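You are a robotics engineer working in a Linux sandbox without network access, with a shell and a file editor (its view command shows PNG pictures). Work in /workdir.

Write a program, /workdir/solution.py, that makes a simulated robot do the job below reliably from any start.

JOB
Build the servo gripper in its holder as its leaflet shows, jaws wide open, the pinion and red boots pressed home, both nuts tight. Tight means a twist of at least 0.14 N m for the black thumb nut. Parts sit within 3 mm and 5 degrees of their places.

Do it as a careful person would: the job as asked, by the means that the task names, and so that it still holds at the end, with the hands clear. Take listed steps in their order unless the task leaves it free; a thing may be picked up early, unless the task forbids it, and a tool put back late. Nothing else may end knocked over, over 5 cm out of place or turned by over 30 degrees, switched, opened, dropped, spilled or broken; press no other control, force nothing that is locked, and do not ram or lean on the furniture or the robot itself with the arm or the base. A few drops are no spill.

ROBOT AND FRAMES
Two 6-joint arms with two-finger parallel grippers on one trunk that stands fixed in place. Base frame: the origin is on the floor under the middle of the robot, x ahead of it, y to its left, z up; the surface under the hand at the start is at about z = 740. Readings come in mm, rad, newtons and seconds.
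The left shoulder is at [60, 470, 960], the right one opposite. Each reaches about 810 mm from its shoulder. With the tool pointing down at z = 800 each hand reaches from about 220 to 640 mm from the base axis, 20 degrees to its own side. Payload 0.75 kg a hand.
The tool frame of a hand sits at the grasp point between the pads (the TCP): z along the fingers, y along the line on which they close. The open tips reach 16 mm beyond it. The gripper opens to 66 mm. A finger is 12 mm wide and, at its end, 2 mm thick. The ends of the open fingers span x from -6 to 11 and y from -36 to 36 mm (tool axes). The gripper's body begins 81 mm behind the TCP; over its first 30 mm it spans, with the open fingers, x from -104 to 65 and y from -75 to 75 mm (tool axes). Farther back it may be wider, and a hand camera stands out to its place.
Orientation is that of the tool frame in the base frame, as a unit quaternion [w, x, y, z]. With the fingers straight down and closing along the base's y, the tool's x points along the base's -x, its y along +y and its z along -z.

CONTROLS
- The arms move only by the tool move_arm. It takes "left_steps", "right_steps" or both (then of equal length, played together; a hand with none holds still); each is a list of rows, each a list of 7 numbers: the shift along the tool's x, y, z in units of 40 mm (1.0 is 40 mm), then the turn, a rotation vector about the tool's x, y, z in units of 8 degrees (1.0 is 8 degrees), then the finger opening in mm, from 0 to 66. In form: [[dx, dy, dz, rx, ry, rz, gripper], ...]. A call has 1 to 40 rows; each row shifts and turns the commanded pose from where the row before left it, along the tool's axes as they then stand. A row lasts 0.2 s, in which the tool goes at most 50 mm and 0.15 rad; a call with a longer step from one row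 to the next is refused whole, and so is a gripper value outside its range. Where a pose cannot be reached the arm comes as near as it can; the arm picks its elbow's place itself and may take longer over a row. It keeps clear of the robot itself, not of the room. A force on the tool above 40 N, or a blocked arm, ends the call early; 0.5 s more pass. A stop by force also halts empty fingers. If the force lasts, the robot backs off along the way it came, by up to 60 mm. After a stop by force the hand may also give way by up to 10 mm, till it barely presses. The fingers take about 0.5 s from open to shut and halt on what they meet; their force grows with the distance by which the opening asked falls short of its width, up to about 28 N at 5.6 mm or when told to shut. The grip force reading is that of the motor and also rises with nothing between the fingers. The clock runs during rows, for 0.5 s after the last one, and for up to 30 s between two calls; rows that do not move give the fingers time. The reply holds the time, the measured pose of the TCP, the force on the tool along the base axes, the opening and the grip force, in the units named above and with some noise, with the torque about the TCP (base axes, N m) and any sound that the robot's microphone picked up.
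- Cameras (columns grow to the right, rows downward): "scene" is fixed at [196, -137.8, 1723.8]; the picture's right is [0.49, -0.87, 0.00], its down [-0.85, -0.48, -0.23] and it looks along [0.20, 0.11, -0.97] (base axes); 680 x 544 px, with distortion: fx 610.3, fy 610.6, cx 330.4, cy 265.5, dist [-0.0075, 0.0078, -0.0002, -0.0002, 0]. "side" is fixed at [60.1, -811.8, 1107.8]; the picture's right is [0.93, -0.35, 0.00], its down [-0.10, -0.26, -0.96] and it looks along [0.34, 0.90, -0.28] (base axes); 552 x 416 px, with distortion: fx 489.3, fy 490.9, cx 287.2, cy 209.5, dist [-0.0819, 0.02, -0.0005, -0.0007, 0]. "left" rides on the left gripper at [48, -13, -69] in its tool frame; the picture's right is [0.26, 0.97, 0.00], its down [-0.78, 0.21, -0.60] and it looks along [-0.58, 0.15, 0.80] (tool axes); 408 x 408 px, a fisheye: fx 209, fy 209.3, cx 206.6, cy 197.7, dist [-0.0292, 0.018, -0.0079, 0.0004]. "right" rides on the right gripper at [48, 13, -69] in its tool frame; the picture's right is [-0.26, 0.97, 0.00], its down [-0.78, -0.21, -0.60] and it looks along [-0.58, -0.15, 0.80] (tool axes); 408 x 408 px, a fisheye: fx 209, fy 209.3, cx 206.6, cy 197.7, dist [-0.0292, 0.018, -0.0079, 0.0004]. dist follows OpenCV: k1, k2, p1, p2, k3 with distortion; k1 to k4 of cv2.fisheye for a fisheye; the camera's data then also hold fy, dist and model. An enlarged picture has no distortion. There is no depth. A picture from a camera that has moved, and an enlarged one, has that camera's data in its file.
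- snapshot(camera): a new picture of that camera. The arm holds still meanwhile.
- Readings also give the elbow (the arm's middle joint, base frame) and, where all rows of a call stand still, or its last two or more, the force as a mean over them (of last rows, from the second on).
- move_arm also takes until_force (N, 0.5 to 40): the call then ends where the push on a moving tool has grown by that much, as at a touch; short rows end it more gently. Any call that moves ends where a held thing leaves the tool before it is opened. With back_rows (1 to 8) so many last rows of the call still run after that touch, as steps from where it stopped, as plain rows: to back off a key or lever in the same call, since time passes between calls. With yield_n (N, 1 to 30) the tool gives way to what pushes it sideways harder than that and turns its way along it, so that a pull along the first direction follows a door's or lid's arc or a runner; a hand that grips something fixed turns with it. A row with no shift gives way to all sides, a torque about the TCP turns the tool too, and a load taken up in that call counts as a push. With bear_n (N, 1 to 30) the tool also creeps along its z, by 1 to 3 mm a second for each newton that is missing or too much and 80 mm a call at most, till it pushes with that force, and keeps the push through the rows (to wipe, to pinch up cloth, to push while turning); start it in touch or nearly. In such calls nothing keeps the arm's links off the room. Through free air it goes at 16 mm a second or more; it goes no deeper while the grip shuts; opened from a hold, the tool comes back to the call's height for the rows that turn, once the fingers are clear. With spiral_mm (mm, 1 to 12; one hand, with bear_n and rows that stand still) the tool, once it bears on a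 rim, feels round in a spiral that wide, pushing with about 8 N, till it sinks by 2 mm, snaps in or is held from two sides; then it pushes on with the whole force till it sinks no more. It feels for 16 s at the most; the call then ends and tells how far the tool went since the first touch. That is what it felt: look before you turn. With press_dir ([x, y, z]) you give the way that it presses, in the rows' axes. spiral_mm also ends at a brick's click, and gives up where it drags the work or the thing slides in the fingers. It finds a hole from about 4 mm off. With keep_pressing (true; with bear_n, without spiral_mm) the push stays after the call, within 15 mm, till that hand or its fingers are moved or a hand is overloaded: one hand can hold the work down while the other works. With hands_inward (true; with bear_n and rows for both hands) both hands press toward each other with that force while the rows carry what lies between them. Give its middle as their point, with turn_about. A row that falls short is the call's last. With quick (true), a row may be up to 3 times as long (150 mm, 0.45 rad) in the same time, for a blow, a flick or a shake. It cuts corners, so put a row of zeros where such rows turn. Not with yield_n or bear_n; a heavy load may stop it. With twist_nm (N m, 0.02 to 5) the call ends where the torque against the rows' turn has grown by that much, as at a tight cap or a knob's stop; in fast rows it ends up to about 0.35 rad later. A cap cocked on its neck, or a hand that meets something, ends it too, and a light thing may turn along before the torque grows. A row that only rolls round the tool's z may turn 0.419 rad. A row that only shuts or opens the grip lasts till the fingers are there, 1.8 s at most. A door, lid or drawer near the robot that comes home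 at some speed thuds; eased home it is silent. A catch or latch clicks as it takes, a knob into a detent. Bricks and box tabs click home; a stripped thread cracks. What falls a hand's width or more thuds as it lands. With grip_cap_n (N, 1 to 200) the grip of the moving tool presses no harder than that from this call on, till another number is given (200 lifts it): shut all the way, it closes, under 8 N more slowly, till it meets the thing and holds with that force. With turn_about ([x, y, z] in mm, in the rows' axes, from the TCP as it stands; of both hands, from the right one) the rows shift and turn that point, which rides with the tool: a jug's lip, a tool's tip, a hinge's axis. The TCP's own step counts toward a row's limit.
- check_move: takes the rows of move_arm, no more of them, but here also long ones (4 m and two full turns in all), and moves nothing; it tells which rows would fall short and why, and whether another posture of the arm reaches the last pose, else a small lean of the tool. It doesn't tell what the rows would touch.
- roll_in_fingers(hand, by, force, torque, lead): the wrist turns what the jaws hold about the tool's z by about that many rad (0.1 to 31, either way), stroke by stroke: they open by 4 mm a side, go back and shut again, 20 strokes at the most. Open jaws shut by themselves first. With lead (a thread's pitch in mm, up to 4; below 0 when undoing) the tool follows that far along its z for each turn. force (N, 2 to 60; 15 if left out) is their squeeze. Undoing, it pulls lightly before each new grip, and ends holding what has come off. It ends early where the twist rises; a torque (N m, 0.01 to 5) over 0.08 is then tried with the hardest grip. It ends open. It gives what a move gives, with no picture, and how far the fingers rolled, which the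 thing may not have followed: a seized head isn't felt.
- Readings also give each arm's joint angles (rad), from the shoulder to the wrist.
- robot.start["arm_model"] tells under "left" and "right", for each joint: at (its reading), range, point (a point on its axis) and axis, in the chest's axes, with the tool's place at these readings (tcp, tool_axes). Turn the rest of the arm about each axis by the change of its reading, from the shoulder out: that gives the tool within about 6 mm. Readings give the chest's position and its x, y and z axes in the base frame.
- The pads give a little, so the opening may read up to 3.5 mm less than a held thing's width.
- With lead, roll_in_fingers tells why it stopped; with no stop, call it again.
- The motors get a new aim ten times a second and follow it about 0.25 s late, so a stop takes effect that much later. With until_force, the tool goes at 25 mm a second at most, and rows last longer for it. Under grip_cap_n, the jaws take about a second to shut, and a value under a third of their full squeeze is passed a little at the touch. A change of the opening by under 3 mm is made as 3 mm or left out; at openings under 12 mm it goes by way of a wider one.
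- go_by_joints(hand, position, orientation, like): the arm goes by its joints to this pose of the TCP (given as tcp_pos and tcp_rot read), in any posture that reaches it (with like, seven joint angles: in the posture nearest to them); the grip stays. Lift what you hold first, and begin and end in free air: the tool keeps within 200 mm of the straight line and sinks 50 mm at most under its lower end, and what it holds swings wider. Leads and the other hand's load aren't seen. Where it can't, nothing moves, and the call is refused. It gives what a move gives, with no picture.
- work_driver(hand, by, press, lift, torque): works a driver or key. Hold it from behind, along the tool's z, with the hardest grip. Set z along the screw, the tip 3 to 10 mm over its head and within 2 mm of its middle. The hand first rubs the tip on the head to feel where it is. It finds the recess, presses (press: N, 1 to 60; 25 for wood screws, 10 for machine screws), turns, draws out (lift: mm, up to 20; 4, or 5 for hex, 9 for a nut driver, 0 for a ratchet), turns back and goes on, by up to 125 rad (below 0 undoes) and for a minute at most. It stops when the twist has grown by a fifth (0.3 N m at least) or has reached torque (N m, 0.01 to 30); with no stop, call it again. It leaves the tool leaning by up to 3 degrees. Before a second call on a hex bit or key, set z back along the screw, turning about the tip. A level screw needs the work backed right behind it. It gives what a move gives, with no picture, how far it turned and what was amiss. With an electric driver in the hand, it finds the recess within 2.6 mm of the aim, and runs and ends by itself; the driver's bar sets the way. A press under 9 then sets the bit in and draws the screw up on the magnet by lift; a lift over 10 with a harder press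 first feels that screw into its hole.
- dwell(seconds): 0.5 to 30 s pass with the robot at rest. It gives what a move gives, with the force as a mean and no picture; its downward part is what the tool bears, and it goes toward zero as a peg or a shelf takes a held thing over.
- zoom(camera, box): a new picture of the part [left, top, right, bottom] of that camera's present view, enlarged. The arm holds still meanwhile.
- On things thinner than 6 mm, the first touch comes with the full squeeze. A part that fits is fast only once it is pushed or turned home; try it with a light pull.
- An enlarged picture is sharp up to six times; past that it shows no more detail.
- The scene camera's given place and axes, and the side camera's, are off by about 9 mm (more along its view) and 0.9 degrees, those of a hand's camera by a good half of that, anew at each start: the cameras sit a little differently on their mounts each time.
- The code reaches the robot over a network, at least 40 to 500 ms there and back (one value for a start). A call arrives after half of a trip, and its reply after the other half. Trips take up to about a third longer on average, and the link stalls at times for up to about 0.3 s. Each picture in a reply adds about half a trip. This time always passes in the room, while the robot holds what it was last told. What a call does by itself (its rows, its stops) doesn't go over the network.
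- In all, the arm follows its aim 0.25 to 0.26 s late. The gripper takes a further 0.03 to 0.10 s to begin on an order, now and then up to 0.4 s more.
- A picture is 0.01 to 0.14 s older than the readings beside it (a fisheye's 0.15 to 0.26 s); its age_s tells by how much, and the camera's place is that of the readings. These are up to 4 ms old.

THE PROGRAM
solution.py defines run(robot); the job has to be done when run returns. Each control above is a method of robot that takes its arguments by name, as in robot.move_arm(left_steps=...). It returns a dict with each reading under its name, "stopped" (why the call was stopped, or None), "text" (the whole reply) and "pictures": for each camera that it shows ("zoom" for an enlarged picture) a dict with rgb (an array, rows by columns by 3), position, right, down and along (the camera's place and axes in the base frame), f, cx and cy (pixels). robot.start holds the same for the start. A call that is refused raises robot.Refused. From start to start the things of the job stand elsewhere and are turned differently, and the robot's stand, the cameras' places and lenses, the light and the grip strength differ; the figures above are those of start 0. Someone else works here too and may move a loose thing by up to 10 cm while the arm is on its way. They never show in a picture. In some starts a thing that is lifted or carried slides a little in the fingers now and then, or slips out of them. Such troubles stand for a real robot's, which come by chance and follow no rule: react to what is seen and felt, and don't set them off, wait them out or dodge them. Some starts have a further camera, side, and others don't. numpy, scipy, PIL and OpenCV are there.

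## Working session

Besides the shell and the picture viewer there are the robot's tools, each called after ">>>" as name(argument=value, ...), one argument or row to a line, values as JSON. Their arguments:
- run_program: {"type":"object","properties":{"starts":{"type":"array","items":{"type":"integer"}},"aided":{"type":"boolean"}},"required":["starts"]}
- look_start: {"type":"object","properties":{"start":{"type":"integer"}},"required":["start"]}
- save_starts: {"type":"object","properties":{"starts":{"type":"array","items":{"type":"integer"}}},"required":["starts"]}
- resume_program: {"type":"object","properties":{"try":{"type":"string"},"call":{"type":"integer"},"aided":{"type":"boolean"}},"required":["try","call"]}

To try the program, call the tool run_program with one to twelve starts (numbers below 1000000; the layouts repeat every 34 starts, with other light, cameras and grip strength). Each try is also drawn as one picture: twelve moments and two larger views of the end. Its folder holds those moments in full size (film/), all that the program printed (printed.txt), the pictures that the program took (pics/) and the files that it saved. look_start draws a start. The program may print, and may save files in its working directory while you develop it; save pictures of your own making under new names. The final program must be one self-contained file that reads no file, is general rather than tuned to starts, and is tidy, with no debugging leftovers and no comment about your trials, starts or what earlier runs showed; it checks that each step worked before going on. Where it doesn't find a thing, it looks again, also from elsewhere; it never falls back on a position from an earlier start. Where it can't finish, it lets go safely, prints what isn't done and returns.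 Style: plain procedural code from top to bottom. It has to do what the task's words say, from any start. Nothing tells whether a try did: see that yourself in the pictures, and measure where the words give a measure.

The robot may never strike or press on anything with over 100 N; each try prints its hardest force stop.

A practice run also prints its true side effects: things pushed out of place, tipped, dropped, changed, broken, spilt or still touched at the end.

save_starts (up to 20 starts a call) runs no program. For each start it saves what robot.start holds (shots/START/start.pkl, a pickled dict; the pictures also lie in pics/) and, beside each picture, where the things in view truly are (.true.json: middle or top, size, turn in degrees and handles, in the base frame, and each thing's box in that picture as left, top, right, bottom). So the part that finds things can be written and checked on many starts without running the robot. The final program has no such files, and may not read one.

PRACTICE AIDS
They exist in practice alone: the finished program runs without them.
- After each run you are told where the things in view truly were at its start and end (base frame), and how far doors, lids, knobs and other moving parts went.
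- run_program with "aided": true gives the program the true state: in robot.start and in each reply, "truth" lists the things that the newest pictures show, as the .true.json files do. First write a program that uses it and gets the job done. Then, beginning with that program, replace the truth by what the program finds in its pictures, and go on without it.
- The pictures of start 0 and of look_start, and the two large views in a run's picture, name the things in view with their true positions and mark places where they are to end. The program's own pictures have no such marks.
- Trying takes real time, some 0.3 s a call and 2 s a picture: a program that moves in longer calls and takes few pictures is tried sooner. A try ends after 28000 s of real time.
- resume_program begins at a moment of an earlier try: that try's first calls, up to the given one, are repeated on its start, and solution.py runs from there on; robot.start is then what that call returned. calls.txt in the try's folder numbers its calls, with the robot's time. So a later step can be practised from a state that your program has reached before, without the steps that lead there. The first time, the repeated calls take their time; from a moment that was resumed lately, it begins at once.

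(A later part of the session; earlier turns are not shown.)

```bash
cd /workdir; cat src/i_survey.py src/j_handling.py
```

```text
# ---------------------------------------------------------------------------
# Finding things on the table by their colours and outlines
# ---------------------------------------------------------------------------

# Logarithms of red over green, blue over green and brightness, each against the green mat's.
TONES = {"mat": (0, 0, 0), "shade": (0, 0, -0.45), "board": (-0.35, -0.12, -0.35), "tape": (0.3, -0.62, 0.05),
         "blue": (-0.28, 0.66, -0.5), "yellow": (0.35, -1.1, -0.05), "orange": (0.65, -0.52, -0.33), "red": (1.2, 0, -0.55),
         "black": (0.08, 0.04, -1.1), "dark": (0.13, 0.1, -0.55), "grey": (0.15, 0.12, -0.1), "white": (0.17, 0.08, 0.35)}
MAT = ["mat", "shade"]
COLOURS = {"holder": ["white", "grey", "dark", "black"], "servo": ["black", "dark"], "plate": ["blue"], "pinion": ["orange"],
           "rack": ["white", "grey"], "cover": ["yellow", "tape"], "nut": ["black", "dark"], "boot": ["red"]}
RESTS = {kind: [np.eye(4)] for kind in COLOURS} | {"boot": [turn_y(-np.pi / 2)]}
REACHED = (200, 800, -420, 420)
MAP_STEP = 2.0


def mark_colours(view):
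    """Give each pixel of a view the name of the nearest tone."""
    rgb = view["rgb"] + 4
    green = (rgb[..., 1] > 1.08 * rgb[..., 0]) & (rgb[..., 1] > 1.04 * rgb[..., 2]) & (rgb[..., 1] > 60)
    logs = np.log(rgb / (np.median(rgb[green], axis=0) if green.mean() > 0.02 else rgb.mean() * np.array([0.93, 1.12, 0.96])))
    tones = np.dstack([logs[..., 0] - logs[..., 1], logs[..., 2] - logs[..., 1], logs.mean(axis=2)])
    view["colours"] = np.argmin([np.sum(((tones - tone) * [1, 1, 0.35]) ** 2, axis=2) for tone in TONES.values()], axis=0)
    return view


def coloured(view, names):
    return np.isin(view["colours"], [list(TONES).index(name) for name in names])


def on_level(view, camera, pixel, height):
    """The point of the room at that height which a pixel shows."""
    ray = camera[:3, :3] @ [*((pixel - view["centre"]) / view["f"]), 1]
    return camera[:3, 3] + ray * (height - camera[2, 3]) / ray[2]


def paint(image, view, bodies, corner=(0, 0), scale=1.0, value=1):
    """Fill the outlines of bodies that are given in the camera's frame."""
    for shape, pose in bodies:
        for corners in shape["pieces"]:
            pixels = (project(view, apply(pose, corners)) - corner) * scale
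            cv2.fillConvexPoly(image, cv2.convexHull(np.round(pixels * 16).astype(np.int32)), value, shift=4)
    return image


def shapes_of(kind):
    return [SHAPES["holder"], SHAPES["housing"]] if kind == "holder" else [SHAPES[kind]]


def centre_of(kind):
    return (SHAPES[kind]["low"] + SHAPES[kind]["high"]) / 2


def resting(work, kind, pose):
    """The pose, moved up or down onto the table."""
    return lifted(pose, table_height(work) - apply(pose, SHAPES[kind]["corners"])[:, 2].min())


def lying_at(work, kind, place, rests, step):
    """Poses of a part that rests with its middle over a place, turned by every step of so many degrees."""
    poses = []
    for rest in rests:
        period = 360 / SYMMETRY[kind] if rest[2, 2] > 0.99 else 360
        for angle in np.arange(0, period if period > 30 else 1, step) * DEG:
            poses.append(resting(work, kind, shift(*place[:2], 0) @ turn_z(angle) @ rest @ shift(-centre_of(kind))))
    return poses


def scan(work, view, kind, poses, radius, grain):
    """Slide each pose by up to radius mm to where its outline is full of the kind's colour and stands free.

    The poses share one middle. Gives pairs of score and pose, the best first.
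    """
    camera, middle = true_camera(work, view), apply(poses[0], centre_of(kind))
    to_camera = inverse(camera)
    seen = apply(to_camera, middle)
    scale = seen[2] / view["f"] / grain
    half = int((max(np.linalg.norm(shape["corners"] - centre_of(kind), axis=1).max() for shape in shapes_of(kind)) * 1.1 + 6) / grain)
    span = int(radius / grain)
    grid = np.dstack(np.meshgrid(*[np.arange(-half - span, half + span + 1) / scale] * 2)) + project(view, seen)
    inside = np.all((grid >= 0) & (grid < view["size"]), axis=2)
    own, other = (sample(mask.astype(np.float32), grid) * inside for mask in (coloured(view, COLOURS[kind]), ~coloured(view, MAT)))
    if own.sum() * grain ** 2 < 100:
        return []
    around, matches = (0.7 * own + 0.3 * other).astype(np.float32), []
    for pose in poses:
        mask = paint(np.zeros((2 * half + 1,) * 2, np.float32), view, [(shape, to_camera @ pose) for shape in shapes_of(kind)],
                     project(view, seen) - half / scale, scale)
        ring = cv2.dilate(mask, np.ones((int(10 / grain) | 1,) * 2)) - mask
        score = (cv2.matchTemplate(own.astype(np.float32), mask / mask.sum(), cv2.TM_CCORR)
                 - cv2.matchTemplate(around, ring / ring.sum(), cv2.TM_CCORR))
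        _, best, _, place = cv2.minMaxLoc(score)
        target = on_level(view, camera, project(view, seen) + (np.array(place) - span) / scale, middle[2])
        matches.append((best, shift(target - middle) @ pose))
    return sorted(matches, key=lambda match: -match[0])


def overview(work):
    """The scene camera's view of all that the arms reach."""
    for arm in work["arms"].values():
        park(work, arm)
    return mark_colours(take_view(work, "scene", raised(rectangle(*REACHED), table_height(work), table_height(work) + 60), 0))


def candidates(work, view, kind, rests, centre, radius):
    """The likeliest places of a kind within the radius of the centre, each as a score and a pose."""
    matches, count = [], int(np.ceil(radius / 80))
    for offset in itertools.product((np.arange(count) - (count - 1) / 2) * 160, repeat=2):
        matches += scan(work, view, kind, lying_at(work, kind, centre[:2] + offset, rests, 15), 85, 2.0)[:1]
    chosen = []
    for score, pose in sorted(matches, key=lambda match: -match[0]):
        middle = apply(pose, centre_of(kind))
        if np.hypot(*(middle - centre)[:2]) < radius and all(np.linalg.norm(middle - apply(other, centre_of(kind))) > 20 for _, other in chosen):
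            chosen.append((score, pose))
    return [match for match in chosen[:3] if match[0] > max(0.25, chosen[0][0] - 0.25)]


def about(pivot, motion):
    return pivot @ motion @ inverse(pivot)


def marks_seen(view, bodies, screens):
    """How much of the marks on the bodies a view shows; that tells their ends apart."""
    edges = seen_edges(view, [(dict(shape, edges=shape["marks"], rounds=[]), pose) for shape, pose in bodies], screens)
    return match_edges(view, *edge_pixels(view, edges), 1.5)[1].mean() if len(edges) > 5 else 0.0


def examine(work, camera, kind, pose, rests):
    """Look closely at what may be a thing of that kind. Gives how well it fits, and its pose."""
    middle = apply(pose, centre_of(kind))
    reach = np.linalg.norm(SHAPES[kind]["high"] - SHAPES[kind]["low"]) / 2 + 22
    view = mark_colours(take_view(work, camera, middle + reach * np.vstack([np.eye(3), -np.eye(3)]), 0))
    to_camera, best, tried = inverse(true_camera(work, view)), (0.0, pose), []
    for score, start in scan(work, view, kind, lying_at(work, kind, middle, rests, 7.5), 14, 0.8):
        if len(tried) >= 5 or any(np.linalg.norm(to_six(inverse(start) @ other)[3:]) < 25 * DEG for other in tried):
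            continue
        tried.append(start)
        pivot = shift(apply(start, centre_of(kind)))
        fit = fit_edges(view, [(shape, to_camera @ start) for shape in shapes_of(kind)], to_camera @ pivot,
                        spread([2.5, 2.5, 1.5], [0.5, 0.5, 5]), hand_screens(work, view))
        marks = marks_seen(view, [(shape, fit["motion"] @ to_camera @ start) for shape in shapes_of(kind)], hand_screens(work, view))
        note("  try", kind, "%.2f %.2f %.2f" % (score, fit["found"], marks), six(start)[[0, 1, 5]])  #D
        best = max(best, (score + fit["found"] + 0.4 * marks, about(pivot, from_six(fit["six"] * [1, 1, 0, 0, 0, 1])) @ start), key=lambda each: each[0])
    sketch(view, "examine %s %.2f" % (kind, best[0]), [(shape, to_camera @ best[1]) for shape in shapes_of(kind)])  #D
    return best


def search(work, view, kind, rests, centre, radius):
    """The pose of the thing of that kind which fits best, or None."""
    matches = candidates(work, view, kind, rests, np.asarray(centre, float), radius)
    note("candidates", kind, [("%.2f" % s, p[:2, 3].round()) for s, p in matches])  #D
    score, pose = max([examine(work, view["camera"], kind, pose, rests) for _, pose in matches] + [(0.0, None)], key=lambda each: each[0])
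    return pose if score > 1.0 else None


def find_holder(work):
    for _ in range(2):
        pose = search(work, overview(work), "holder", RESTS["holder"], [520, 0, 0], 320)
        if pose is not None:
            work["estimate"][UNKNOWNS["holder"]] = [*pose[:3, 3], yaw_of(pose)]
            if look_at_housing(work, "scene")["good"]:
                return True
    return False


def wipe(work, view, bodies):
    """Take known bodies out of a view's colours."""
    mask = paint(np.zeros(view["colours"].shape, np.uint8), view, placed(inverse(true_camera(work, view)), bodies))
    view["colours"][cv2.dilate(mask, np.ones((5, 5))) > 0] = list(TONES).index("mat")


def map_table(work, view):
    """From a view with the kit wiped out: the free mat, and what else stands there as rough solids."""
    x0, x1, y0, y1 = REACHED
    x, y = np.meshgrid(np.arange(x0, x1, MAP_STEP), np.arange(y0, y1, MAP_STEP), indexing="ij")
    table = table_height(work)
    pixels = project(view, apply(inverse(true_camera(work, view)), np.dstack([x, y, 0 * x + table])))
    shown = np.all((pixels >= 0) & (pixels < view["size"]), axis=2)
    mat, yellow, white = (sample(coloured(view, names).astype(np.float32), pixels) > 0.5
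                          for names in (MAT, ["yellow", "tape"], ["white"]))
    tape = cv2.dilate(yellow.astype(np.uint8), np.ones((3, 3))) > cv2.morphologyEx(np.uint8(~mat), cv2.MORPH_OPEN, np.ones((9, 9)))
    taken = cv2.morphologyEx(np.uint8(~(mat | tape) | ~shown), cv2.MORPH_OPEN, np.ones((3, 3)))
    work["mat room"] = cv2.distanceTransform(np.pad(1 - taken, 1), cv2.DIST_L2, 5)[1:-1, 1:-1] * MAP_STEP
    top = cv2.convexHull(np.argwhere(work["mat room"] > 12)[:, ::-1].astype(np.int32))
    taken *= cv2.fillConvexPoly(np.zeros_like(taken), top, 1)
    work["fixtures"] = []
    for contour in cv2.findContours(taken, cv2.RETR_EXTERNAL, cv2.CHAIN_APPROX_NONE)[0]:
        blob = cv2.drawContours(np.zeros_like(taken), [contour], -1, 1, -1)
        width = 2 * MAP_STEP * cv2.distanceTransform(blob, cv2.DIST_L2, 5).max()
        is_label = width < 32 and white[blob > 0].mean() > 0.3 and blob.sum() * MAP_STEP ** 2 > 2.5 * width ** 2
        if width > 10 and not is_label and white[blob > 0].sum() * MAP_STEP ** 2 < 8000:
            polygon = cv2.boxPoints(cv2.minAreaRect(contour))[:, ::-1] * MAP_STEP + [x0, y0]
            work["fixtures"].append(solid_body(raised(polygon, table, table + min(85, 1.6 * width))))
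    sheet = cv2.morphologyEx(np.uint8(white & shown), cv2.MORPH_OPEN, np.ones((14, 14))) > 0
    sheet &= x > known(work, "holder")[0] + 60
    if sheet.sum() > 300:
        foot = np.percentile(x[sheet], 1)
        work["fixtures"].append(solid_body([[foot + back, side, table + up] for side in (y0, y1) for back, up in ((0, 0), (90, 0), (90, 280))]))
    if DEV["sketch"]: cv2.imwrite("dbg/map_%d.png" % DEV["n"], np.uint8(np.dstack([taken * 255, np.minimum(work["mat room"] * 4, 255), sheet * 255]))[::-1, ::-1])  #D
    note("fixtures", [(s["low"].round(), (s["high"] - s["low"]).round()) for s, _ in work["fixtures"]])  #D


def solid_body(corners):
    corners = np.asarray(corners, float)
    return make_shape([{"corners": corners, "edges": segment(corners[0], corners[1])}]), np.eye(4)


def mat_room(work, x, y):
    """How far a place is from the mat's edge and from things that are not of the kit."""
    row, column = int((x - REACHED[0]) / MAP_STEP), int((y - REACHED[2]) / MAP_STEP)
    rows, columns = work["mat room"].shape
    return work["mat room"][row, column] if 0 <= row < rows and 0 <= column < columns else 0.0


def survey(work):
    """Find all loose parts anew in the scene camera's view."""
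    view = overview(work)
    look_at_housing(work, "scene")
    wipe(work, view, placed(holder_pose(work), built_bodies(work)))
    for part in work["parts"]:
        if part["state"] == "loose":
            kind = part["kind"]
            part["pose"] = search(work, view, kind, RESTS[kind], holder_pose(work)[:3, 3], 380)
            if part["pose"] is not None:
                wipe(work, view, [(SHAPES[kind], part["pose"])])
    map_table(work, view)


# ---------------------------------------------------------------------------
# Looking at parts, taking them, and setting them down
# ---------------------------------------------------------------------------

LOOK_HEIGHT = 45.0

# Views of the holder that show up an arm's offsets: lean, swing and roll of the tool in degrees, and distance.
CALIBRATION_VIEWS = [(10, 0, 0, 125), (20, 35, 60, 105), (40, 20, 140, 115), (15, -20, 20, 90),
                     (25, -35, -65, 110), (35, -10, -140, 90)]


def viewing_pose(work, arm, target, lean, swing, roll, distance):
    """A pose in free air with the target ahead of the fingers; it leans as much more as the reach needs."""
    heading = np.arctan2(*(target - arm["shoulder"])[1::-1])
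    for more in range(0, 60, 5):
        pose = tool_along(heading + swing * DEG * (1 - more / 80), (lean + more) * DEG) @ turn_z(roll * DEG)
        pose = shift(target) @ pose @ shift(15, 0, -distance)
        pose = lifted(pose, max(0.0, travel_height(work) + 12 - lowest_point(arm, pose)))
        if posture_cost(arm, pose) < 3:
            return pose
    return None


def calibrate(work, arm):
    """Learn the offsets of an arm's joints and camera. Tells whether enough views were good."""
    make_room(work, arm)
    surprises, fingers = [], False
    for angles in CALIBRATION_VIEWS:
        pose = viewing_pose(work, arm, apply(holder_pose(work), [0, 0, 35]), *angles)
        if pose is None:
            continue
        travel(work, arm, pose, WIDE_OPEN)
        note("cal miss", miss(work, arm, pose)[0].round(1), (arm["slack"] * 1000).round())  #D
        fingers = fingers or look_at_fingers(work, arm)
        fit = look_at_housing(work, arm["hand"])
        surprises += [fit["surprise"]] if fit["good"] else []
    note("calibrated", arm["hand"], len(surprises), known(work, arm["hand"] + " base"), known(work, "holder"), known(work, arm["hand"] + " joints") / DEG, six(from_six(known(work, arm["hand"]))))  #D
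    arm["calibrated"] = fingers and len(surprises) >= 4
    if arm["calibrated"]:
        arm["looseness"] = np.clip(arm["looseness"] * np.sqrt(np.mean(surprises[1:]) / 3), 0.7, 5)
    note("looseness", arm["looseness"])  #D
    return arm["calibrated"]


def middle_of(part):
    return apply(part["pose"], centre_of(part["kind"]))


def look_at_part(work, camera, part, mm, degrees):
    """Find a loose part about where it is thought to lie. Gives how far it was from there, or None."""
    shape = SHAPES[part["kind"]]
    part["pose"] = resting(work, part["kind"], part["pose"])
    view = take_view(work, camera, apply(part["pose"], shape["corners"]), 4 + 2 * mm)
    middle = shift(middle_of(part))
    screens = hand_screens(work, view) + placed(inverse(true_camera(work, view)), obstacles(work, but=part))
    fit = refine(work, view, [(shape, inverse(middle) @ part["pose"])],
                 lambda estimate: inverse(true_camera(work, view, estimate)) @ middle,
                 spread([mm, mm, 0.8], [0.3, 0.3, degrees]), screens, least=0.35)
    if not fit["good"]:
        return None
    eye = true_camera(work, view)
    moved = on_level(view, eye, project(view, fit["seen"][:3, 3]), middle[2, 3]) - middle[:3, 3]
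    angle = yaw_of(eye @ fit["seen"])
    note("part", part["kind"], moved.round(1), "%.1f" % (angle / DEG), "z %.1f" % ((eye @ fit["seen"])[2, 3] - middle[2, 3]))  #D
    part["pose"] = shift(moved) @ about(middle, turn_z(angle)) @ part["pose"]
    return np.linalg.norm(moved) + abs(angle) * 20


def look_in_hand(work, arm, mm, degrees):
    """Find how the part sits in the fingers. Gives how far it was from where it was thought, or None."""
    shape = SHAPES[arm["holds"]["kind"]]
    view = take_view(work, arm["hand"], apply(true_tool(work, arm) @ arm["in hand"], shape["corners"]), 3 + 2 * mm)
    tool, screens = inverse(true_mount(work, arm)), hand_screens(work, view, load=False)
    pivot = tool @ shift(TIP)
    starts = [about(pivot, turn_y(k * degrees * DEG)) for k in (0, -1, 1)]
    fit = locate(view, [(shape, tool @ arm["in hand"])], pivot,
                 spread([mm, 0.8, mm], [1.0, degrees, 1.0]), screens, starts, 2.5 * mm)
    note("in hand", "found %.2f n %d" % (fit["found"], fit["count"]), six(from_six(fit["six"])))  #D
    sketch(view, "in hand", [(shape, fit["motion"] @ tool @ arm["in hand"])], screens)  #D
    if fit["found"] < 0.3 or fit["count"] < 20:
        return None
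    arm["in hand"] = about(shift(TIP), from_six(fit["six"])) @ arm["in hand"]
    return np.linalg.norm(fit["six"] * [1, 1, 1, 20, 20, 20])


def grasp_pose(work, arm, part, grasp):
    """Where the tool has to be for the grasp, or None if it does not work there."""
    cost, pose = best_hold(work, arm, part["kind"], part["pose"], grasp, obstacles(work, but=part), APPROACH_GAP)
    if cost == np.inf:
        return None
    part["pose"] = pose
    return pose @ grasp["pose"]


def pick_up(work, arm, part, grasp):
    """Take a loose part and lift it off the table. Tells whether the hand holds it."""
    make_room(work, arm)
    pose = grasp_pose(work, arm, part, grasp)
    travel(work, arm, lifted(pose, LOOK_HEIGHT), WIDE_OPEN)
    off = look_at_part(work, arm["hand"], part, 5, 8)
    if off is not None and off > 2:
        off = look_at_part(work, arm["hand"], part, 1.5, 3)
    pose = None if off is None else grasp_pose(work, arm, part, grasp)
    if pose is None:
        return False
    opening = min(grasp["width"] + 2 * APPROACH_GAP, WIDE_OPEN)
    glide(work, arm, lifted(pose, 24), 6.0, grip=opening)
    if not sink(work, arm, pose, (14, 5, 0)):
        return False
    look_at_part(work, arm["hand"], part, 1.5, 3)
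    width = set_grip(work, arm, 0, 2)
    note("gripped", width, grasp["width"], truth(part["kind"]))  #D
    if not -4.5 < width - grasp["width"] < 1.5:
        set_grip(work, arm, opening)
        return False
    slip = to_six(inverse(true_tool(work, arm) @ shift(TIP)) @ part["pose"] @ grasp["pose"] @ shift(TIP))
    note("slip", six(from_six(slip)))  #D
    arm.update(holds=part, width=width, grasp=grasp)
    part["state"] = "held"
    arm["in hand"] = about(shift(TIP), from_six(slip * [1, 0, 1, 0, 1, 0])) @ inverse(grasp["pose"])
    glide(work, arm, lifted(true_tool(work, arm), 25), 6.0)
    return look_in_hand(work, arm, 1.0, 1.5) is not None


def carrying_to(arm, pose):
    """Where the tool has to be for the held part to have this pose."""
    return pose @ inverse(arm["in hand"])


def let_go(work, arm):
    """Open the fingers a little and draw them off upward."""
    ease_off(work, arm)
    start = true_tool(work, arm)
    set_grip(work, arm, min(arm["width"] + 2 * RELEASE_GAP + 2.5, WIDE_OPEN))
    note("opened", miss(work, arm, start)[0].round(1), arm["force"].round())  #D
    arm["holds"] = None
    nudge(work, arm, lifted(start, 8))
    note("drawn off", miss(work, arm, lifted(start, 8))[0].round(1), arm["force"].round())  #D
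    glide(work, arm, within_reach(arm, lifted(start, 40)), 8.0)


def set_down(work, arm, spot):
    """Stand the held part on the table."""
    part = arm["holds"]
    spot = turned_to_suit(work, arm, spot)
    travel(work, arm, lifted(carrying_to(arm, spot), 25))
    look_in_hand(work, arm, 2.5, 4)
    sink(work, arm, carrying_to(arm, spot), (12, 4, -2.5))
    let_go(work, arm)
    part.update(state="loose", pose=spot)


def turned_to_suit(work, arm, pose):
    """The pose for the held part, turned as its symmetry allows and as the grasp was planned for."""
    return best_hold(work, arm, arm["holds"]["kind"], pose, arm["grasp"], obstacles(work), RELEASE_GAP, lenient=True)[1]
```

```bash
cd /workdir; cat src/k_steps.py src/l_nuts.py devlib.py base.py ed.py; echo ------; cat exp_nut.py; echo -----; cat runs/021_start3/solution.py; cat lg.sh fake.py
```

```text
# ---------------------------------------------------------------------------
# Building in
# ---------------------------------------------------------------------------

SEATS = [("servo", shift(10, 0, 7.7)), ("plate", shift(0, 0, 45)), ("pinion", shift(0, 0, 45.5)),
         ("rack", shift(39.6, 0, 49)), ("rack", turn_z(np.pi) @ shift(39.6, 0, 49)), ("cover", shift(0, 0, 57)),
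         ("nut", shift(0, STUD_Y, 65)), ("nut", shift(0, -STUD_Y, 65)),
         ("boot", shift(39.6, 0, 78.6)), ("boot", shift(-39.6, 0, 78.6))]


# For each kind: how truly it has to be aimed in mm, and how far from its middle that still counts.
FITS = {"servo": (0.3, 20), "plate": (0.25, 33), "pinion": (0.25, 12), "rack": (0.3, 35), "cover": (0.25, 33),
        "nut": (0.25, 0), "boot": (0.5, 10)}


def over_seat(work, arm, seat, height):
    return carrying_to(arm, lifted(holder_pose(work) @ seat, height))


def seat_miss(work, arm, seat):
    """How the held part lies against its seat, along the holder's axes."""
    pose = inverse(holder_pose(work)) @ true_tool(work, arm) @ arm["in hand"]
    return np.concatenate([pose[:3, 3] - seat[:3, 3], to_six(pose @ inverse(seat))[3:]])


def bring_over(work, arm, seat):
    """Bring the held part close over its seat. Gives the seat, turned as the hand needs it."""
    kind = arm["holds"]["kind"]
    seat = inverse(holder_pose(work)) @ turned_to_suit(work, arm, holder_pose(work) @ seat)
    travel(work, arm, over_seat(work, arm, seat, ENTRY[kind] + 22))
    look_in_hand(work, arm, 2.5, 4)
    look_at_housing(work, arm["hand"])
    sink(work, arm, over_seat(work, arm, seat, ENTRY[kind]), (11,), arm["in hand"][:3, 3])
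    look_in_hand(work, arm, 0.6, 1)
    look_at_housing(work, arm["hand"])
    return seat


def peck(work, arm, seat, offset):
    """One try to get the held part started in its seat, so far off the seat's axis. Tells whether it went in."""
    kind, point = arm["holds"]["kind"], arm["in hand"][:3, 3]
    pose = over_seat(work, arm, shift(*offset, 0) @ seat, ENTRY[kind])
    take_aim(work, arm, pose, point, *FITS[kind])
    for depth in (3.0, 4.5, 6.0):
        swing_by(work, arm, miss(work, arm, pose, point)[0][2] - depth, point)
        note("peck", offset, depth, six(from_six(seat_miss(work, arm, lifted(seat, ENTRY[kind])))), arm["force"].round())  #D
        if miss(work, arm, pose, point)[0][2] > 3:
            return True
    return False


def lower_in(work, arm, seat):
    kind, point = arm["holds"]["kind"], arm["in hand"][:3, 3]
    sink(work, arm, over_seat(work, arm, seat, ENTRY[kind]), (5,), point)
    for offset in [(0, 0), (0, 0), (0.7, 0), (-0.7, 0), (0, 0.7), (0, -0.7)]:
        entered = peck(work, arm, seat, offset)
        housing_touched(work)
        peek(work, "peck")  #D
        if entered:
            break
        swing_by(work, arm, 4, point)
        look_in_hand(work, arm, 0.6, 1.5)
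        look_at_housing(work, arm["hand"])
    else:
        return False
    look_in_hand(work, arm, 0.6, 1.5)
    look_at_housing(work, arm["hand"])
    note("entered", six(from_six(seat_miss(work, arm, seat))))  #D
    sink(work, arm, over_seat(work, arm, seat, 0), np.arange(seat_miss(work, arm, seat)[2] - 5, -5, -5), point)
    note("lowered", six(from_six(seat_miss(work, arm, seat))), arm["force"])  #D
    return seat_miss(work, arm, seat)[2] < 1.5


def fetch(work, part, seat):
    """Get the part into a hand that can build it in. Gives the arm, or None."""
    for _ in range(5):
        choice = plan(work, part, holder_pose(work) @ seat)
        if choice is None:
            return None
        arm, grasp, spot = choice
        if not arm["calibrated"]:
            calibrate(work, arm)
        elif pick_up(work, arm, part, grasp):
            if spot is None:
                return arm
            set_down(work, arm, spot)
    return None
# ---------------------------------------------------------------------------
# Running a nut down. The studs lie too far off for a hand that points straight
# down, so the leaning hand swings about the stud's axis, stroke by stroke.
# ---------------------------------------------------------------------------

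PITCH, STROKE_STEP, STROKE_GAP = 1.0, 7.5 * DEG, 4.5


def stroke_range(work, arm, pose, grasp):
    """The widest run of turns of a nut's pose over which the grasp works, in clockwise order."""
    bodies, runs, last = obstacles(work), [[]], None
    for angle in np.arange(720, 0, -STROKE_STEP / DEG) * DEG:
        tool = pose @ turn_z(angle) @ grasp["pose"]
        works = posture_cost(arm, tool) < 9 and crowding_cost(
            work, bodies, (SHAPES["nut"], pose), tool, grasp["width"] + 2 * STROKE_GAP) < 6
        joints = joints_for(arm, tool) if works else None
        if not works or last is not None and np.abs(joints - last).max() > 0.35:
            runs.append([])
        if works:
            runs[-1].append(angle)
        last = joints
    return np.array(max(runs, key=len))


def best_stroke(work, pose):
    """The arm, the grasp and the turns for the widest strokes."""
    grasps = grasps_in(np.eye(4), [(0, 0, 6, 0, 21.4, 0)], np.arange(0, 61, 10))
    choices = [(arm, grasp, stroke_range(work, arm, pose, grasp)) for arm in work["arms"].values() for grasp in grasps]
    note([(a["hand"][0], round(np.arccos(-g["pose"][2, 2]) / DEG), len(r) * 7.5) for a, g, r in choices if len(r)])  #D
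    return max(choices, key=lambda choice: min(len(choice[2]), 30) - 3 * choice[1]["cost"])


def stroke_path(work, arm, pose, grasp, angles, drop=0.0):
    return np.array([reachable_joints(arm, lifted(pose, -drop * k / len(angles)) @ turn_z(angle) @ grasp["pose"])
                     for k, angle in enumerate(angles)])
# development helpers, exec'd into the program's namespace
import pickle,os,json,sys,traceback,time as _time
DEV={'log':None,'t':0,'n':0,'calls':[],'truth':[],'sk':0,'sketch':True}
UNKNOWNS['side']=slice(52,52)
_known=known
def known(work,name,estimate=None): return np.zeros(6) if name=='side' else _known(work,name,estimate)
np.set_printoptions(suppress=True,linewidth=200,precision=2)
NAMES={'gripper housing':'holder','guide plate':'plate','gripper cover':'cover','gripper servo':'servo','rack jaw':'rack','pinion':'pinion','black thumb nut':'nut','finger boot':'boot'}
def note(*a):
    import re
    s=re.sub(r'\[ ','[',re.sub(' +',' ',' '.join(str(x) for x in a)))
    print('%d %.0f %s'%(DEV['n'],DEV['t'],s),file=DEV['log'] or sys.stdout,flush=True)
def six(T):
    x=to_six(T); x[3:]/=DEG; return x.round(1)
def describe(g):
    T=g['pose']; return 'at %s z %s x %s'%(apply(T,TIP).round(),T[:3,2].round(2),T[:3,0].round(2))
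def true_pose(n,ce,yaw):
    T=shift(ce[0],ce[1],740)@turn_z(yaw*DEG)
    if n=='rack': T=T@shift(25.5,-6.4,0)
    if n=='boot': T=T@shift(0,0,9.4)@turn_y(-np.pi/2)@shift(0,0,-12)
    return T
def draw(view,bodies,screens=(),scale=1,col=(255,255,0),im=None):
    if im is None: im=cv2.resize((255*(view['rgb'][...,::-1]/255)**.7).astype(np.uint8),None,fx=scale,fy=scale,interpolation=cv2.INTER_CUBIC)
    e=seen_edges(view,bodies,screens,most=1000) if bodies else []
    if len(e):
        px,n=edge_pixels(view,e)
        for u in px: cv2.circle(im,tuple(int(x) for x in np.round(((u+.5)*scale-.5)*16)),9,col,-1,cv2.LINE_AA,4)
    return im
def sketch(view,tag,bodies=(),screens=()):
    if not DEV['sketch']: return
    os.makedirs('dbg',exist_ok=True); im=draw(view,bodies,screens,1.25); DEV['sk']+=1
    cv2.putText(im,'%d %s'%(DEV['n'],tag),(3,14),0,.5,(255,255,255),1); cv2.imwrite('dbg/%04d_%03d_%s.jpg'%(DEV['n'],DEV['sk']%1000,tag.replace(' ','_')),im)
def truth(kind):
    return [(t['centre'],t['yaw'],t['tilt'],t['foot_top_z']) for t in DEV['truth'] if NAMES.get(t['name'])==kind]
def peek(work,tag,point=None,size=45):
    """pictures for my own eyes"""
    p=apply(holder_pose(work),[0,0,65]) if point is None else point
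    for cam in('side',):
        if cam in work['lenses']: sketch(take_view(work,cam,p+size*np.vstack([np.eye(3),-np.eye(3)]),0),'peek '+tag)
class Recorder:
    def __init__(s,robot): s.r=robot; s.start=robot.start; s.Refused=robot.Refused; DEV['truth']=robot.start.get('truth',[]); DEV['log']=open('log.txt','w'); DEV['calls'].append(('start',{},s.slim(robot.start)))
    def slim(s,r): return dict(r,pictures={k:{a:b for a,b in p.items() if a!='rgb'} for k,p in (r.get('pictures') or {}).items()})
    def __getattr__(s,name):
        def call(**kw):
            r=getattr(s.r,name)(**kw); DEV['n']+=1; DEV['t']=r.get('time',DEV['t']); DEV['truth']=r.get('truth',DEV['truth'])
            DEV['calls'].append((name,kw,s.slim(r))); DEV['last']=r
            extra=[l for l in r['text'].split('\n') if not l.startswith(('stops so far','left_','right_','chest','time','left joints','right joints'))] if 'time' in r else []
            if extra: note('TEXT',' / '.join(extra)[:260])
            return r
        return call
def checkpoint(work,tag):
    note('CHECKPOINT',tag,'cpu %.0f'%_time.process_time()); work['time']=DEV['t']; pickle.dump({k:v for k,v in work.items() if k!='robot'},open('state_%d.pkl'%DEV['n'],'wb'))
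def dev_run(robot,body):
    rec=Recorder(robot)
    try: body(rec)
    except Exception: note(traceback.format_exc()); raise
    finally: note('END cpu %.0f'%_time.process_time()); pickle.dump(DEV['calls'],open('rec.pkl','wb'))
def survey_truth(work,T):
    t=[t for t in T if t['name']=='gripper housing'][0]
    work['estimate'][:4]=[*t['centre'][:2],740,t['yaw']*DEG]; work['doubt'][:4,:4]=np.diag([16,16,4,.0005])
    seen=set()
    for t in T:
        k=NAMES.get(t['name']); key=(k,tuple(t['centre']))
        if k and k!='holder' and key not in seen: seen.add(key); work['parts'].append(dict(kind=k,state='loose',pose=true_pose(k,t['centre'],t['yaw'])))
    hx,hy=work['estimate'][:2]
    a=np.array([[hx+168,y,740] for y in(hy-260,hy+260)]+[[hx+256,y,z] for y in(hy-260,hy+260) for z in(740,1010)])
    work['fixtures']=[(make_shape([{'corners':a,'edges':segment(a[0],a[1])}]),np.eye(4))]

def check_survey(work,T):
    for p in work['parts']:
        if p['state']!='loose': continue
        if p['pose'] is None: note('SURVEY',p['kind'],'MISSING'); continue
        c=[true_pose(p['kind'],t['centre'],t['yaw']) for t in T if NAMES.get(t['name'])==p['kind']]
        if not c: continue
        m=centre_of(p['kind']); t=min(c,key=lambda t:np.linalg.norm(apply(t,m)-apply(p['pose'],m)))
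        note('SURVEY',p['kind'],(apply(p['pose'],m)-apply(t,m)).round(1),round(wrap(yaw_of(p['pose']@inverse(t)),2*np.pi/(1 if p['kind']=='boot' else SYMMETRY[p['kind']]))/DEG,1))

def resumed(robot,folder,n):
    work=pickle.load(open('/workdir/runs/%s/state_%d.pkl'%(folder,n),'rb')); work['robot']=robot; DEV['n']=n; work.setdefault('heard','')
    for a in work['arms'].values(): take_readings(a,robot.start)
    return work
def begin(robot):
    """fresh start, or the checkpoint whose readings match"""
    import glob
    DEV['sketch']=True
    if robot.start['time']>0.5:
        for f in sorted(glob.glob('/workdir/runs/*/state_*.pkl'),reverse=True):
            w=pickle.load(open(f,'rb'))
            if all(np.abs(np.delete(robot.start[h+'_joint angles'],2)-w['arms'][h]['joints']).max()<.05 for h in HANDS) and f.split('/')[-2].split('_')[1]==os.getcwd().split('_')[-1] and abs(w.get('time',robot.start['time'])-robot.start['time'])<3:
                note('RESUMED',f); return resumed(robot,f.split('/')[-2],int(f.split('_')[-1][:-4]))
        raise Exception('no checkpoint')
    work=start_work(robot)
    work['parts']=[dict(kind=k,state='loose',pose=None) for k,_ in SEATS]
    T=list(robot.start['truth'])
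    note('HOLDER',find_holder(work),known(work,'holder'),truth('holder'))
    T+=DEV['truth']
    for a in work['arms'].values(): calibrate(work,a)
    survey(work); check_survey(work,T+DEV['truth'])
    checkpoint(work,'surveyed')
    return work
import os
os.environ.setdefault('OMP_NUM_THREADS','1'); os.environ.setdefault('OPENBLAS_NUM_THREADS','1')
import pickle,sys,glob,re
import numpy as np
for f in sorted(glob.glob('/workdir/src/*.py'))+['/workdir/devlib.py']: exec(compile(open(f).read(),f,'exec'))
from mont import mont
DEV['sketch']=False
class Still:
    def __init__(s,n): s.start=pickle.load(open(f'/workdir/shots/{n}/start.pkl','rb'))
def all_truth(n):
    import json
    T=[]
    for f in glob.glob(f'/workdir/shots/{n}/pics/*.true.json'):
        j=json.load(open(f)); T+=j if isinstance(j,list) else j['things']
    return T
def edit(f,*pairs):
    p='/workdir/'+f; s=open(p).read()
    for a,b in pairs:
        if isinstance(a,tuple): i=s.index(a[0]); j=s.index(a[1],i) if a[1] else len(s); s=s[:i]+b+s[j:]
        else: assert a in s,(f,a); s=s.replace(a,b)
    open(p,'w').write(s)
------
import sys; sys.path.insert(0,'/workdir')
from base import *
import base
def run(robot): dev_run(robot,body)
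def body(robot):
    work=base.begin(robot)
    kind,seat=SEATS[6]
    part=[p for p in work['parts'] if p['kind']==kind and p['state']!='built'][0]
    arm=fetch(work,part,seat)
    seat=bring_over(work,arm,seat); point=arm['in hand'][:3,3]
    sink(work, arm, over_seat(work, arm, seat, ENTRY[kind]), (5,), point)
    peck(work,arm,seat,(0,0)); note(truth('nut')); peek(work,'pecked',size=30)
    look_in_hand(work, arm, 0.6, 1.5); look_at_housing(work, arm["hand"]); note(six(from_six(seat_miss(work, arm, seat))))
    checkpoint(work,'pecked')
    pose=true_tool(work,arm)@arm['in hand']; pose=holder_pose(work)@shift(0,0,seat_miss(work,arm,seat)[2])@seat
    let_go(work,arm); note(truth('nut')); peek(work,'let go',size=30)
    arm,grasp,angles=best_stroke(work,pose); note(arm['hand'],describe(grasp),angles[[0,-1]]/DEG)
    make_room(work,arm)
    first=pose@turn_z(angles[0])@grasp['pose']
    travel(work,arm,lifted(first,25),21.4+9); look_at_housing(work,arm['hand'])
    sink(work,arm,first,(12,4,0))
    for k in range(8):
        w=set_grip(work,arm,0,2)
        path=stroke_path(work,arm,lifted(pose,-1),grasp,angles,0.3)
        for seg in np.array_split(path[1:],3):
            follow(work,arm,seg); note('turn',k,w,miss(work,arm,tool_pose(arm,seg[-1]))[0].round(1),arm['force'].round(),arm['torque'],truth('nut')[:2])
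        set_grip(work,arm,21.4+9)
        follow(work,arm,path[::-1][1:]); note('back',miss(work,arm,tool_pose(arm,path[0]))[0].round(1),truth('nut')[:2])
        pose=lifted(pose,-abs(angles[0]-angles[-1])/2/np.pi)
    peek(work,'turned',size=30); checkpoint(work,'turned')
-----
import sys; sys.path.insert(0,'/workdir')
from base import *
import base
def run(robot): dev_run(robot,body)
def body(robot):
    work=base.begin(robot)
    done=sum(p['state']=='built' for p in work['parts'])
    for kind,seat in SEATS[done:6]:
        part=[p for p in work['parts'] if p['kind']==kind and p['state']!='built'][0]
        arm=fetch(work,part,seat)
        if arm is None: return
        seat=bring_over(work,arm,seat)
        ok=lower_in(work,arm,seat); peek(work,'lowered')
        if kind=='pinion':
            for f in (8,14,20,26,32):
                press_down(work,arm,[f],arm['in hand'][:3,3]); note('pressed',f,six(from_six(seat_miss(work, arm, seat))), arm["force"])
            look_in_hand(work,arm,2,3); peek(work,'pressed')
        if not ok: return
        let_go(work,arm); part.update(state='built',seat=seat); peek(work,'let go')
        look_at_housing(work,arm['hand'])
        note('truth',truth(kind),truth('holder'))
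        checkpoint(work,'done '+kind)
for d in runs/$1_*; do echo "== $d"; grep -v 'cal miss\|  try\| try\|candid\|fixt\|TEXT\|CHECK' $d/log.txt | cut -c1-200 | awk '/refine/{printf "%s/%s ",$6,$10; next}/SURVEY|part /{$1="";$2="";$3="";printf "%s;",$0;next}{print}' | tr -s ' '; done
# dry run against a kinematic stand-in, to catch slips of the pen before a real try
from base import *
import base,sys
class Fake:
    class Refused(Exception): pass
    def __init__(s,n):
        s.start=Still(n).start; s.T=all_truth(n); s.start['truth']=s.T; w=start_work(s); s.arms=w['arms']; s.t=0; s.lens=w['lenses']
        s.q={h:a['joints'].copy() for h,a in s.arms.items()}; s.cmd={h:tool_pose(a,a['joints']) for h,a in s.arms.items()}; s.g={h:66. for h in HANDS}
    def reply(s):
        r=dict(time=s.t,stopped=None,text='time',truth=s.T,pictures={})
        for h,a in s.arms.items():
            T=tool_pose(a,s.q[h]); v=to_six(T)[3:]; an=np.linalg.norm(v)
            r.update({h+'_tcp_pos':T[:3,3],h+'_tcp_rot':[np.cos(an/2),*(unit(v)*np.sin(an/2))],h+'_joint angles':np.insert(s.q[h],2,0),h+'_opening':s.g[h],h+'_wrist_force':[0,0,0],h+'_torque':[0,0,0],h+'_grasp_force':0})
        return r
    def move_arm(s,**kw):
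        for h,a in s.arms.items():
            for row in kw.get(h+'_steps',[]):
                st=np.array(row[:6])*[40,40,40,8*DEG,8*DEG,8*DEG]
                assert np.linalg.norm(st[:3])<=50 and (np.linalg.norm(st[3:])<=.15 or np.linalg.norm(st[3:5])<1e-6),st
                s.cmd[h]=s.cmd[h]@from_six(st); q=joints_for(a,s.cmd[h]); s.t+=.2
                if q is None: print('UNREACHABLE'); continue
                q=s.q[h]+wrap(q-s.q[h]); 
                if np.any(q<a['limits'][:,0]) or np.any(q>a['limits'][:,1]): print('LIMIT',q)
                d=q-s.q[h]; s.q[h]=s.q[h]+np.sign(d)*np.maximum(abs(d)-FRICTION_BAND,0)
                s.g[h]=max(row[6],getattr(s,'width',0))
        s.t+=.7; return s.reply()
    def snapshot(s,**kw): return s.reply()
    dwell=snapshot
    def zoom(s,camera,box):
        T=tool_pose(s.arms[camera],s.q[camera])@s.arms[camera]['mount'] if camera in HANDS else s.lens[camera]['pose']
        assert box[2]>box[0] and box[3]>box[1]
        return dict(text='',pictures={'zoom':dict(rgb=np.zeros((408,408,3),np.uint8),position=T[:3,3],right=T[:3,0],down=T[:3,1],along=T[:3,2],f=200,cx=204,cy=204)})
if __name__=='__main__':
    import solution
    F=Fake(int(sys.argv[1]))
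    base.locate=lambda *a,**k: dict(motion=np.eye(4),six=np.zeros(6),found=1,count=100,information=np.eye(6))
    base.sketch=lambda *a,**k: None
    base.find_holder=lambda w: survey_truth(dict(w,parts=[]),F.T) or True
    def sv(w):
        W=dict(w,parts=[]); survey_truth(W,F.T); w['fixtures']=W['fixtures']; w['mat room']=np.full((300,420),50.)
        for p in w['parts']:
            q=[q for q in W['parts'] if q['kind']==p['kind']][0]; W['parts']=[x for x in W['parts'] if x is not q]
            if p['state']=='loose' and p['pose'] is None: p['pose']=q['pose']
    base.survey=sv; solution.survey=sv; solution.find_holder=base.find_holder
    op=base.pick_up
    def pk(work,arm,part,grasp): F.width=grasp['width']-1; return op(work,arm,part,grasp)
    base.pick_up=pk
    os.makedirs('/tmp/fake',exist_ok=True); os.chdir('/tmp/fake'); solution.run(F)
```

View /workdir/start0/pics/000_scene.png

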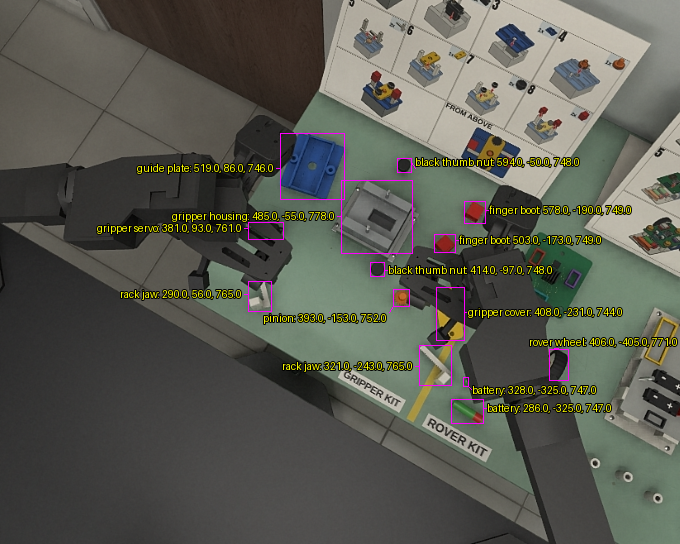

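```bash
cd /workdir; ls runs; ls v | head -50; tail -60 runs/023_start3/log.txt | cut -c1-330
```

```text
002_start0
003_start0
003_start13
003_start2
003_start6
004_start0
004_start14
004_start2
004_start8
005_start0
005_start2
005_start8
006_start0
006_start14
006_start8
007_start0
007_start2
007_start8
008_start0
009_start14
009_start2
009_start8
010_start2
010_start8
011_start0
011_start2
012_start2
013_start14
013_start2
013_start8
014_start14
014_start2
014_start8
015_start0
015_start1
015_start14
015_start17
015_start3
015_start9
016_start0
016_start14
017_start0
017_start14
017_start3
018_start3
019_start3
020_start3
021_start3
022_start3
023_start3
023_start6
024_start3
a.png
b.png
c.png
d.png
err.pkl
h0.png
h_005_start0_left.png
h_005_start0_right.png
h_005_start2_left.png
h_005_start2_right.png
h_005_start8_left.png
h_005_start8_right.png
h_007_start0_left.png
h_007_start0_right.png
h_007_start2_left.png
h_007_start2_right.png
h_007_start8_left.png
h_007_start8_right.png
m_boot.png
m_cover.png
m_housing.png
m_nut.png
m_pinion.png
m_plate.png
m_rack.png
m_servo.png
o1.txt
o2.txt
35 44 j 5 -4 [0.2 -3.5 -11.2 -12. ] s 0.6 [-0. 0. 1. 4. -12. 2.] [3. -3. 2.]
39 49 j 5 -4 [-0.1 -0.2 -0.3 -0.1] s -3.3 [-1. 0. 0. 1. -0. -2.] [-3. 2. 1.]
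43 53 j 5 10 [-0.1 -0. -0.4 -0.3] s 7.0 [-0. 1. 2. 1. -0. -0.] [3. -3. 1.]
47 57 j 5 -10 [-1.5 -1.5 -1.4 -1.5] s -1.5 [0. 1. -0. -1. -1. 0.] [0. -1. 1.]
51 62 j 4 4 [-0. -0. -0. -0.] s -0.1 [0. -0. 1. -0. -1. -0.] [-0. 1. 1.]
55 66 j 4 4 [6.9 6.8 6.8 6.8] s -3.0 [-0. 0. 1. 7. -2. -3.] [3. -2. 1.]
59 70 j 4 4 [-0. -0. -0. -0.1] s 1.1 [-0. 0. -0. -0. -0. -0.] [-1. 0. -0.]
63 74 j 4 4 [-0. 0. 0.1 0.1] s 5.1 [0. -0. 1. 0. -1. 0.] [-2. 1. 1.]
67 79 j 4 -4 [0. 0. -0. -0.] s 1.1 [-0. 0. -0. -0. -0. -0.] [-0. 1. 1.]
71 83 j 4 -4 [0. 0.6 0.6 0.6] s -3.5 [-0. 0. 0. 1. 0. -0.] [-1. 2. 0.]
75 87 j 4 -4 [0. -0. -0. -0.] s -7.4 [-0. 0. 0. -0. 0. -0.] [-1. 1. -0.]
79 92 j 4 -4 [-8.2 -9.4 -9.4 -9.4] s -2.0 [0. 0. 1. -9. -0. 0.] [2. -0. -0.]
83 96 j 4 -4 [0. 0. 0. 0.] s -6.0 [-0. 0. -0. 0. 0. -0.] [1. -1. -0.]
87 100 j 4 10 [6.5 6.5 6.5 6.5] s -2.5 [-0. -0. 1. 6. -0. -1.] [2. -1. -0.]
91 104 j 4 -10 [-8.7 -8.8 -8.8 -8.8] s -3.8 [0. -0. 1. -9. -1. 0.] [1. -0. 1.]
95 109 j 3 4 [2.6 2.9 1.9 1.9] s 4.2 [-0. 0. 2. -1. 2. -0.] [-1. 2. -2.]
99 113 j 3 4 [6.2 6.2 7.3 7.7] s 0.6 [0. -0. 8. -0. -3. -1.] [4. -4. 0.]
103 117 j 3 4 [5.7 6. 7.2 7.2] s -2.6 [0. -0. 7. -1. -5. 0.] [5. -5. 1.]
107 122 j 3 4 [0.2 0.5 0.9 1.1] s 0.3 [-0. -0. 1. 0. 4. -0.] [2. -1. -0.]
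111 126 j 3 -4 [-4.6 -4.8 -5.9 -6.1] s 2.4 [0. 0. -6. 0. 7. 0.] [-6. 6. -1.]
115 131 j 3 -4 [0. 0.9 1.1 1.4] s -3.0 [-0. -0. 1. -0. -8. -0.] [3. -2. 0.]
119 135 j 3 -4 [0.3 -1.4 -2. -2.1] s -4.9 [0. -0. -2. 0. 3. 0.] [-4. 2. -2.]
123 139 j 3 -4 [-6.8 -7.4 -8.4 -8.6] s -0.3 [0. 1. -9. -2. 5. 0.] [-8. 7. -1.]
127 144 j 3 -4 [-0.9 -1.3 -1.6 -2.5] s -1.8 [0. 0. -2. 0. -2. -0.] [-3. 2. -0.]
131 148 j 3 10 [-0.5 -0.5 -0.3 -0.5] s 8.7 [1. 1. -1. -4. 2. 9.] [-2. 1. -0.]
135 152 j 3 -10 [-7.6 -8. -8.8 -8.9] s 7.6 [0. 1. -9. -1. 5. 0.] [-8. 7. -0.]
139 156 j 1 4 [0.4 0.8 0.9 0.9] s 3.9 [1. 0. 1. 6. -4. -4.] [2. -0. 0.]
143 161 j 1 4 [4. 3.9 4. 4. ] s 3.9 [4. -1. 2. -0. -0. 0.] [4. -4. 1.]
147 165 j 1 4 [2. 2.2 2.2 2.2] s 5.7 [2. 0. 0. 0. -1. -2.] [-1. 0. 1.]
151 169 j 1 4 [4.9 5.3 5.3 5.4] s 4.3 [5. 0. 0. -1. -0. 1.] [1. 1. 0.]
155 174 j 1 -4 [0. -0.1 -0.2 -0.2] s 0.5 [-0. 0. 0. -0. 0. -0.] [0. -2. 1.]
159 178 j 1 -4 [-3.5 -3.8 -4.1 -4.1] s 0.7 [-4. -0. -0. 0. 0. -3.] [2. -1. -0.]
163 182 j 1 -4 [-2.5 -2.6 -2.7 -2.9] s -0.5 [-3. 0. 1. -1. -1. 1.] [2. -2. -0.]
167 186 j 1 -4 [-3.7 -4.3 -4.4 -4.4] s -0.1 [-4. 0. -0. -1. -0. 0.] [2. -2. 2.]
171 191 j 1 -4 [-2. -2.7 -2.8 -2.7] s -1.4 [-3. -0. -1. -2. 1. 2.] [-5. 3. -1.]
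175 195 j 1 10 [2.1 4.5 4.6 4.6] s 4.0 [5. 0. -1. 6. 0. -3.] [-0. 0. -0.]
179 199 j 1 -10 [-5.9 -7.1 -7.1 -7. ] s 1.0 [-7. 0. 0. 0. -0. 0.] [3. -2. 1.]
183 204 j 6 4 [8. 8.5 8.5 8.5] s -4.6 [0. -0. 1. -3. -1. 9.] [1. -0. 0.]
187 208 j 6 4 [0. 0. -0. -0.] s -0.5 [-0. -0. 0. -0. 0. -0.] [1. -0. 1.]
191 212 j 6 4 [1.3 0.9 0.9 0.9] s 2.6 [-0. -0. -0. 5. -0. 1.] [-1. -0. -1.]
195 216 j 6 4 [6.1 6.1 6.1 6.1] s 0.5 [-0. 0. -1. -2. 1. 6.] [0. 0. -1.]
199 221 j 6 -4 [-0. 0.1 0.3 0.3] s -3.8 [0. 1. -2. -1. 0. 0.] [-5. 5. -1.]
203 225 j 6 -4 [-0. -0.1 -0.1 -0.1] s -7.7 [-0. 0. -1. 1. 0. -0.] [-4. 3. -2.]
207 229 j 6 -4 [-6.4 -7. -7. -7. ] s -4.6 [0. -0. 1. -0. -1. -7.] [2. -1. 2.]
211 234 j 6 -4 [0. 0. 0. -0.2] s -8.4 [-0. 0. 0. 1. -0. -0.] [2. -1. 0.]
215 238 j 6 -4 [-6.6 -6.5 -6.5 -6.5] s -5.9 [-0. -0. 0. 0. 0. -7.] [0. -1. 1.]
219 242 j 6 10 [6.3 6.3 6.6 6.6] s -2.5 [0. 0. 0. -3. 0. 7.] [1. -0. -0.]
223 246 j 6 -10 [-9. -9. -9. -9.] s -3.5 [-0. -0. 1. 0. -1. -9.] [1. -0. 1.]
227 251 j 2 8 [0. 0.2 0.6 0.7] s 8.8 [-0. 1. 1. -0. -1. -0.] [-3. 3. 1.]
231 255 j 2 8 [6.5 6.8 7. 7.7] s 9.0 [0. 8. -1. -0. 3. 0.] [-6. 5. 1.]
235 259 j 2 8 [7.1 7.6 8.1 8.1] s 9.0 [0. 8. -2. 0. 1. -1.] [-8. 7. 0.]
239 264 j 2 8 [3.8 7.4 8.1 8.2] s 8.7 [0. 8. -1. -0. 0. 1.] [-8. 5. 1.]
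243 268 j 2 -8 [-0.1 -0. -0. 0.1] s 0.6 [-0. 0. 0. 1. 0. -0.] [4. -3. 1.]
247 272 j 2 -8 [-0.2 -0.9 -1.1 -1.2] s -6.2 [0. -1. 1. -1. -1. -1.] [6. -5. -1.]
251 276 j 2 -8 [-0.2 -0.5 -0.8 -1.2] s -13.0 [-0. -1. 0. -1. -1. 0.] [9. -5. -2.]
255 281 j 2 -8 [-5.9 -6.2 -7.1 -7.4] s -13.6 [-0. -7. 5. 4. -7. -2.] [6. -5. -4.]
259 285 j 2 -8 [-1.8 -3.2 -4.1 -4.6] s -17.0 [-0. -5. -0. -1. 3. -2.] [9. -7. -4.]
263 290 j 2 20 [-0.5 -0.6 -0. -0.1] s 3.1 [-0. -0. -2. -0. 2. 1.] [-5. 2. -0.]
267 294 j 2 -20 [0.1 -0.6 -2. -2.2] s -14.6 [-0. -2. 1. -1. -0. -1.] [3. -1. -4.]
267 294 END cpu 1
```

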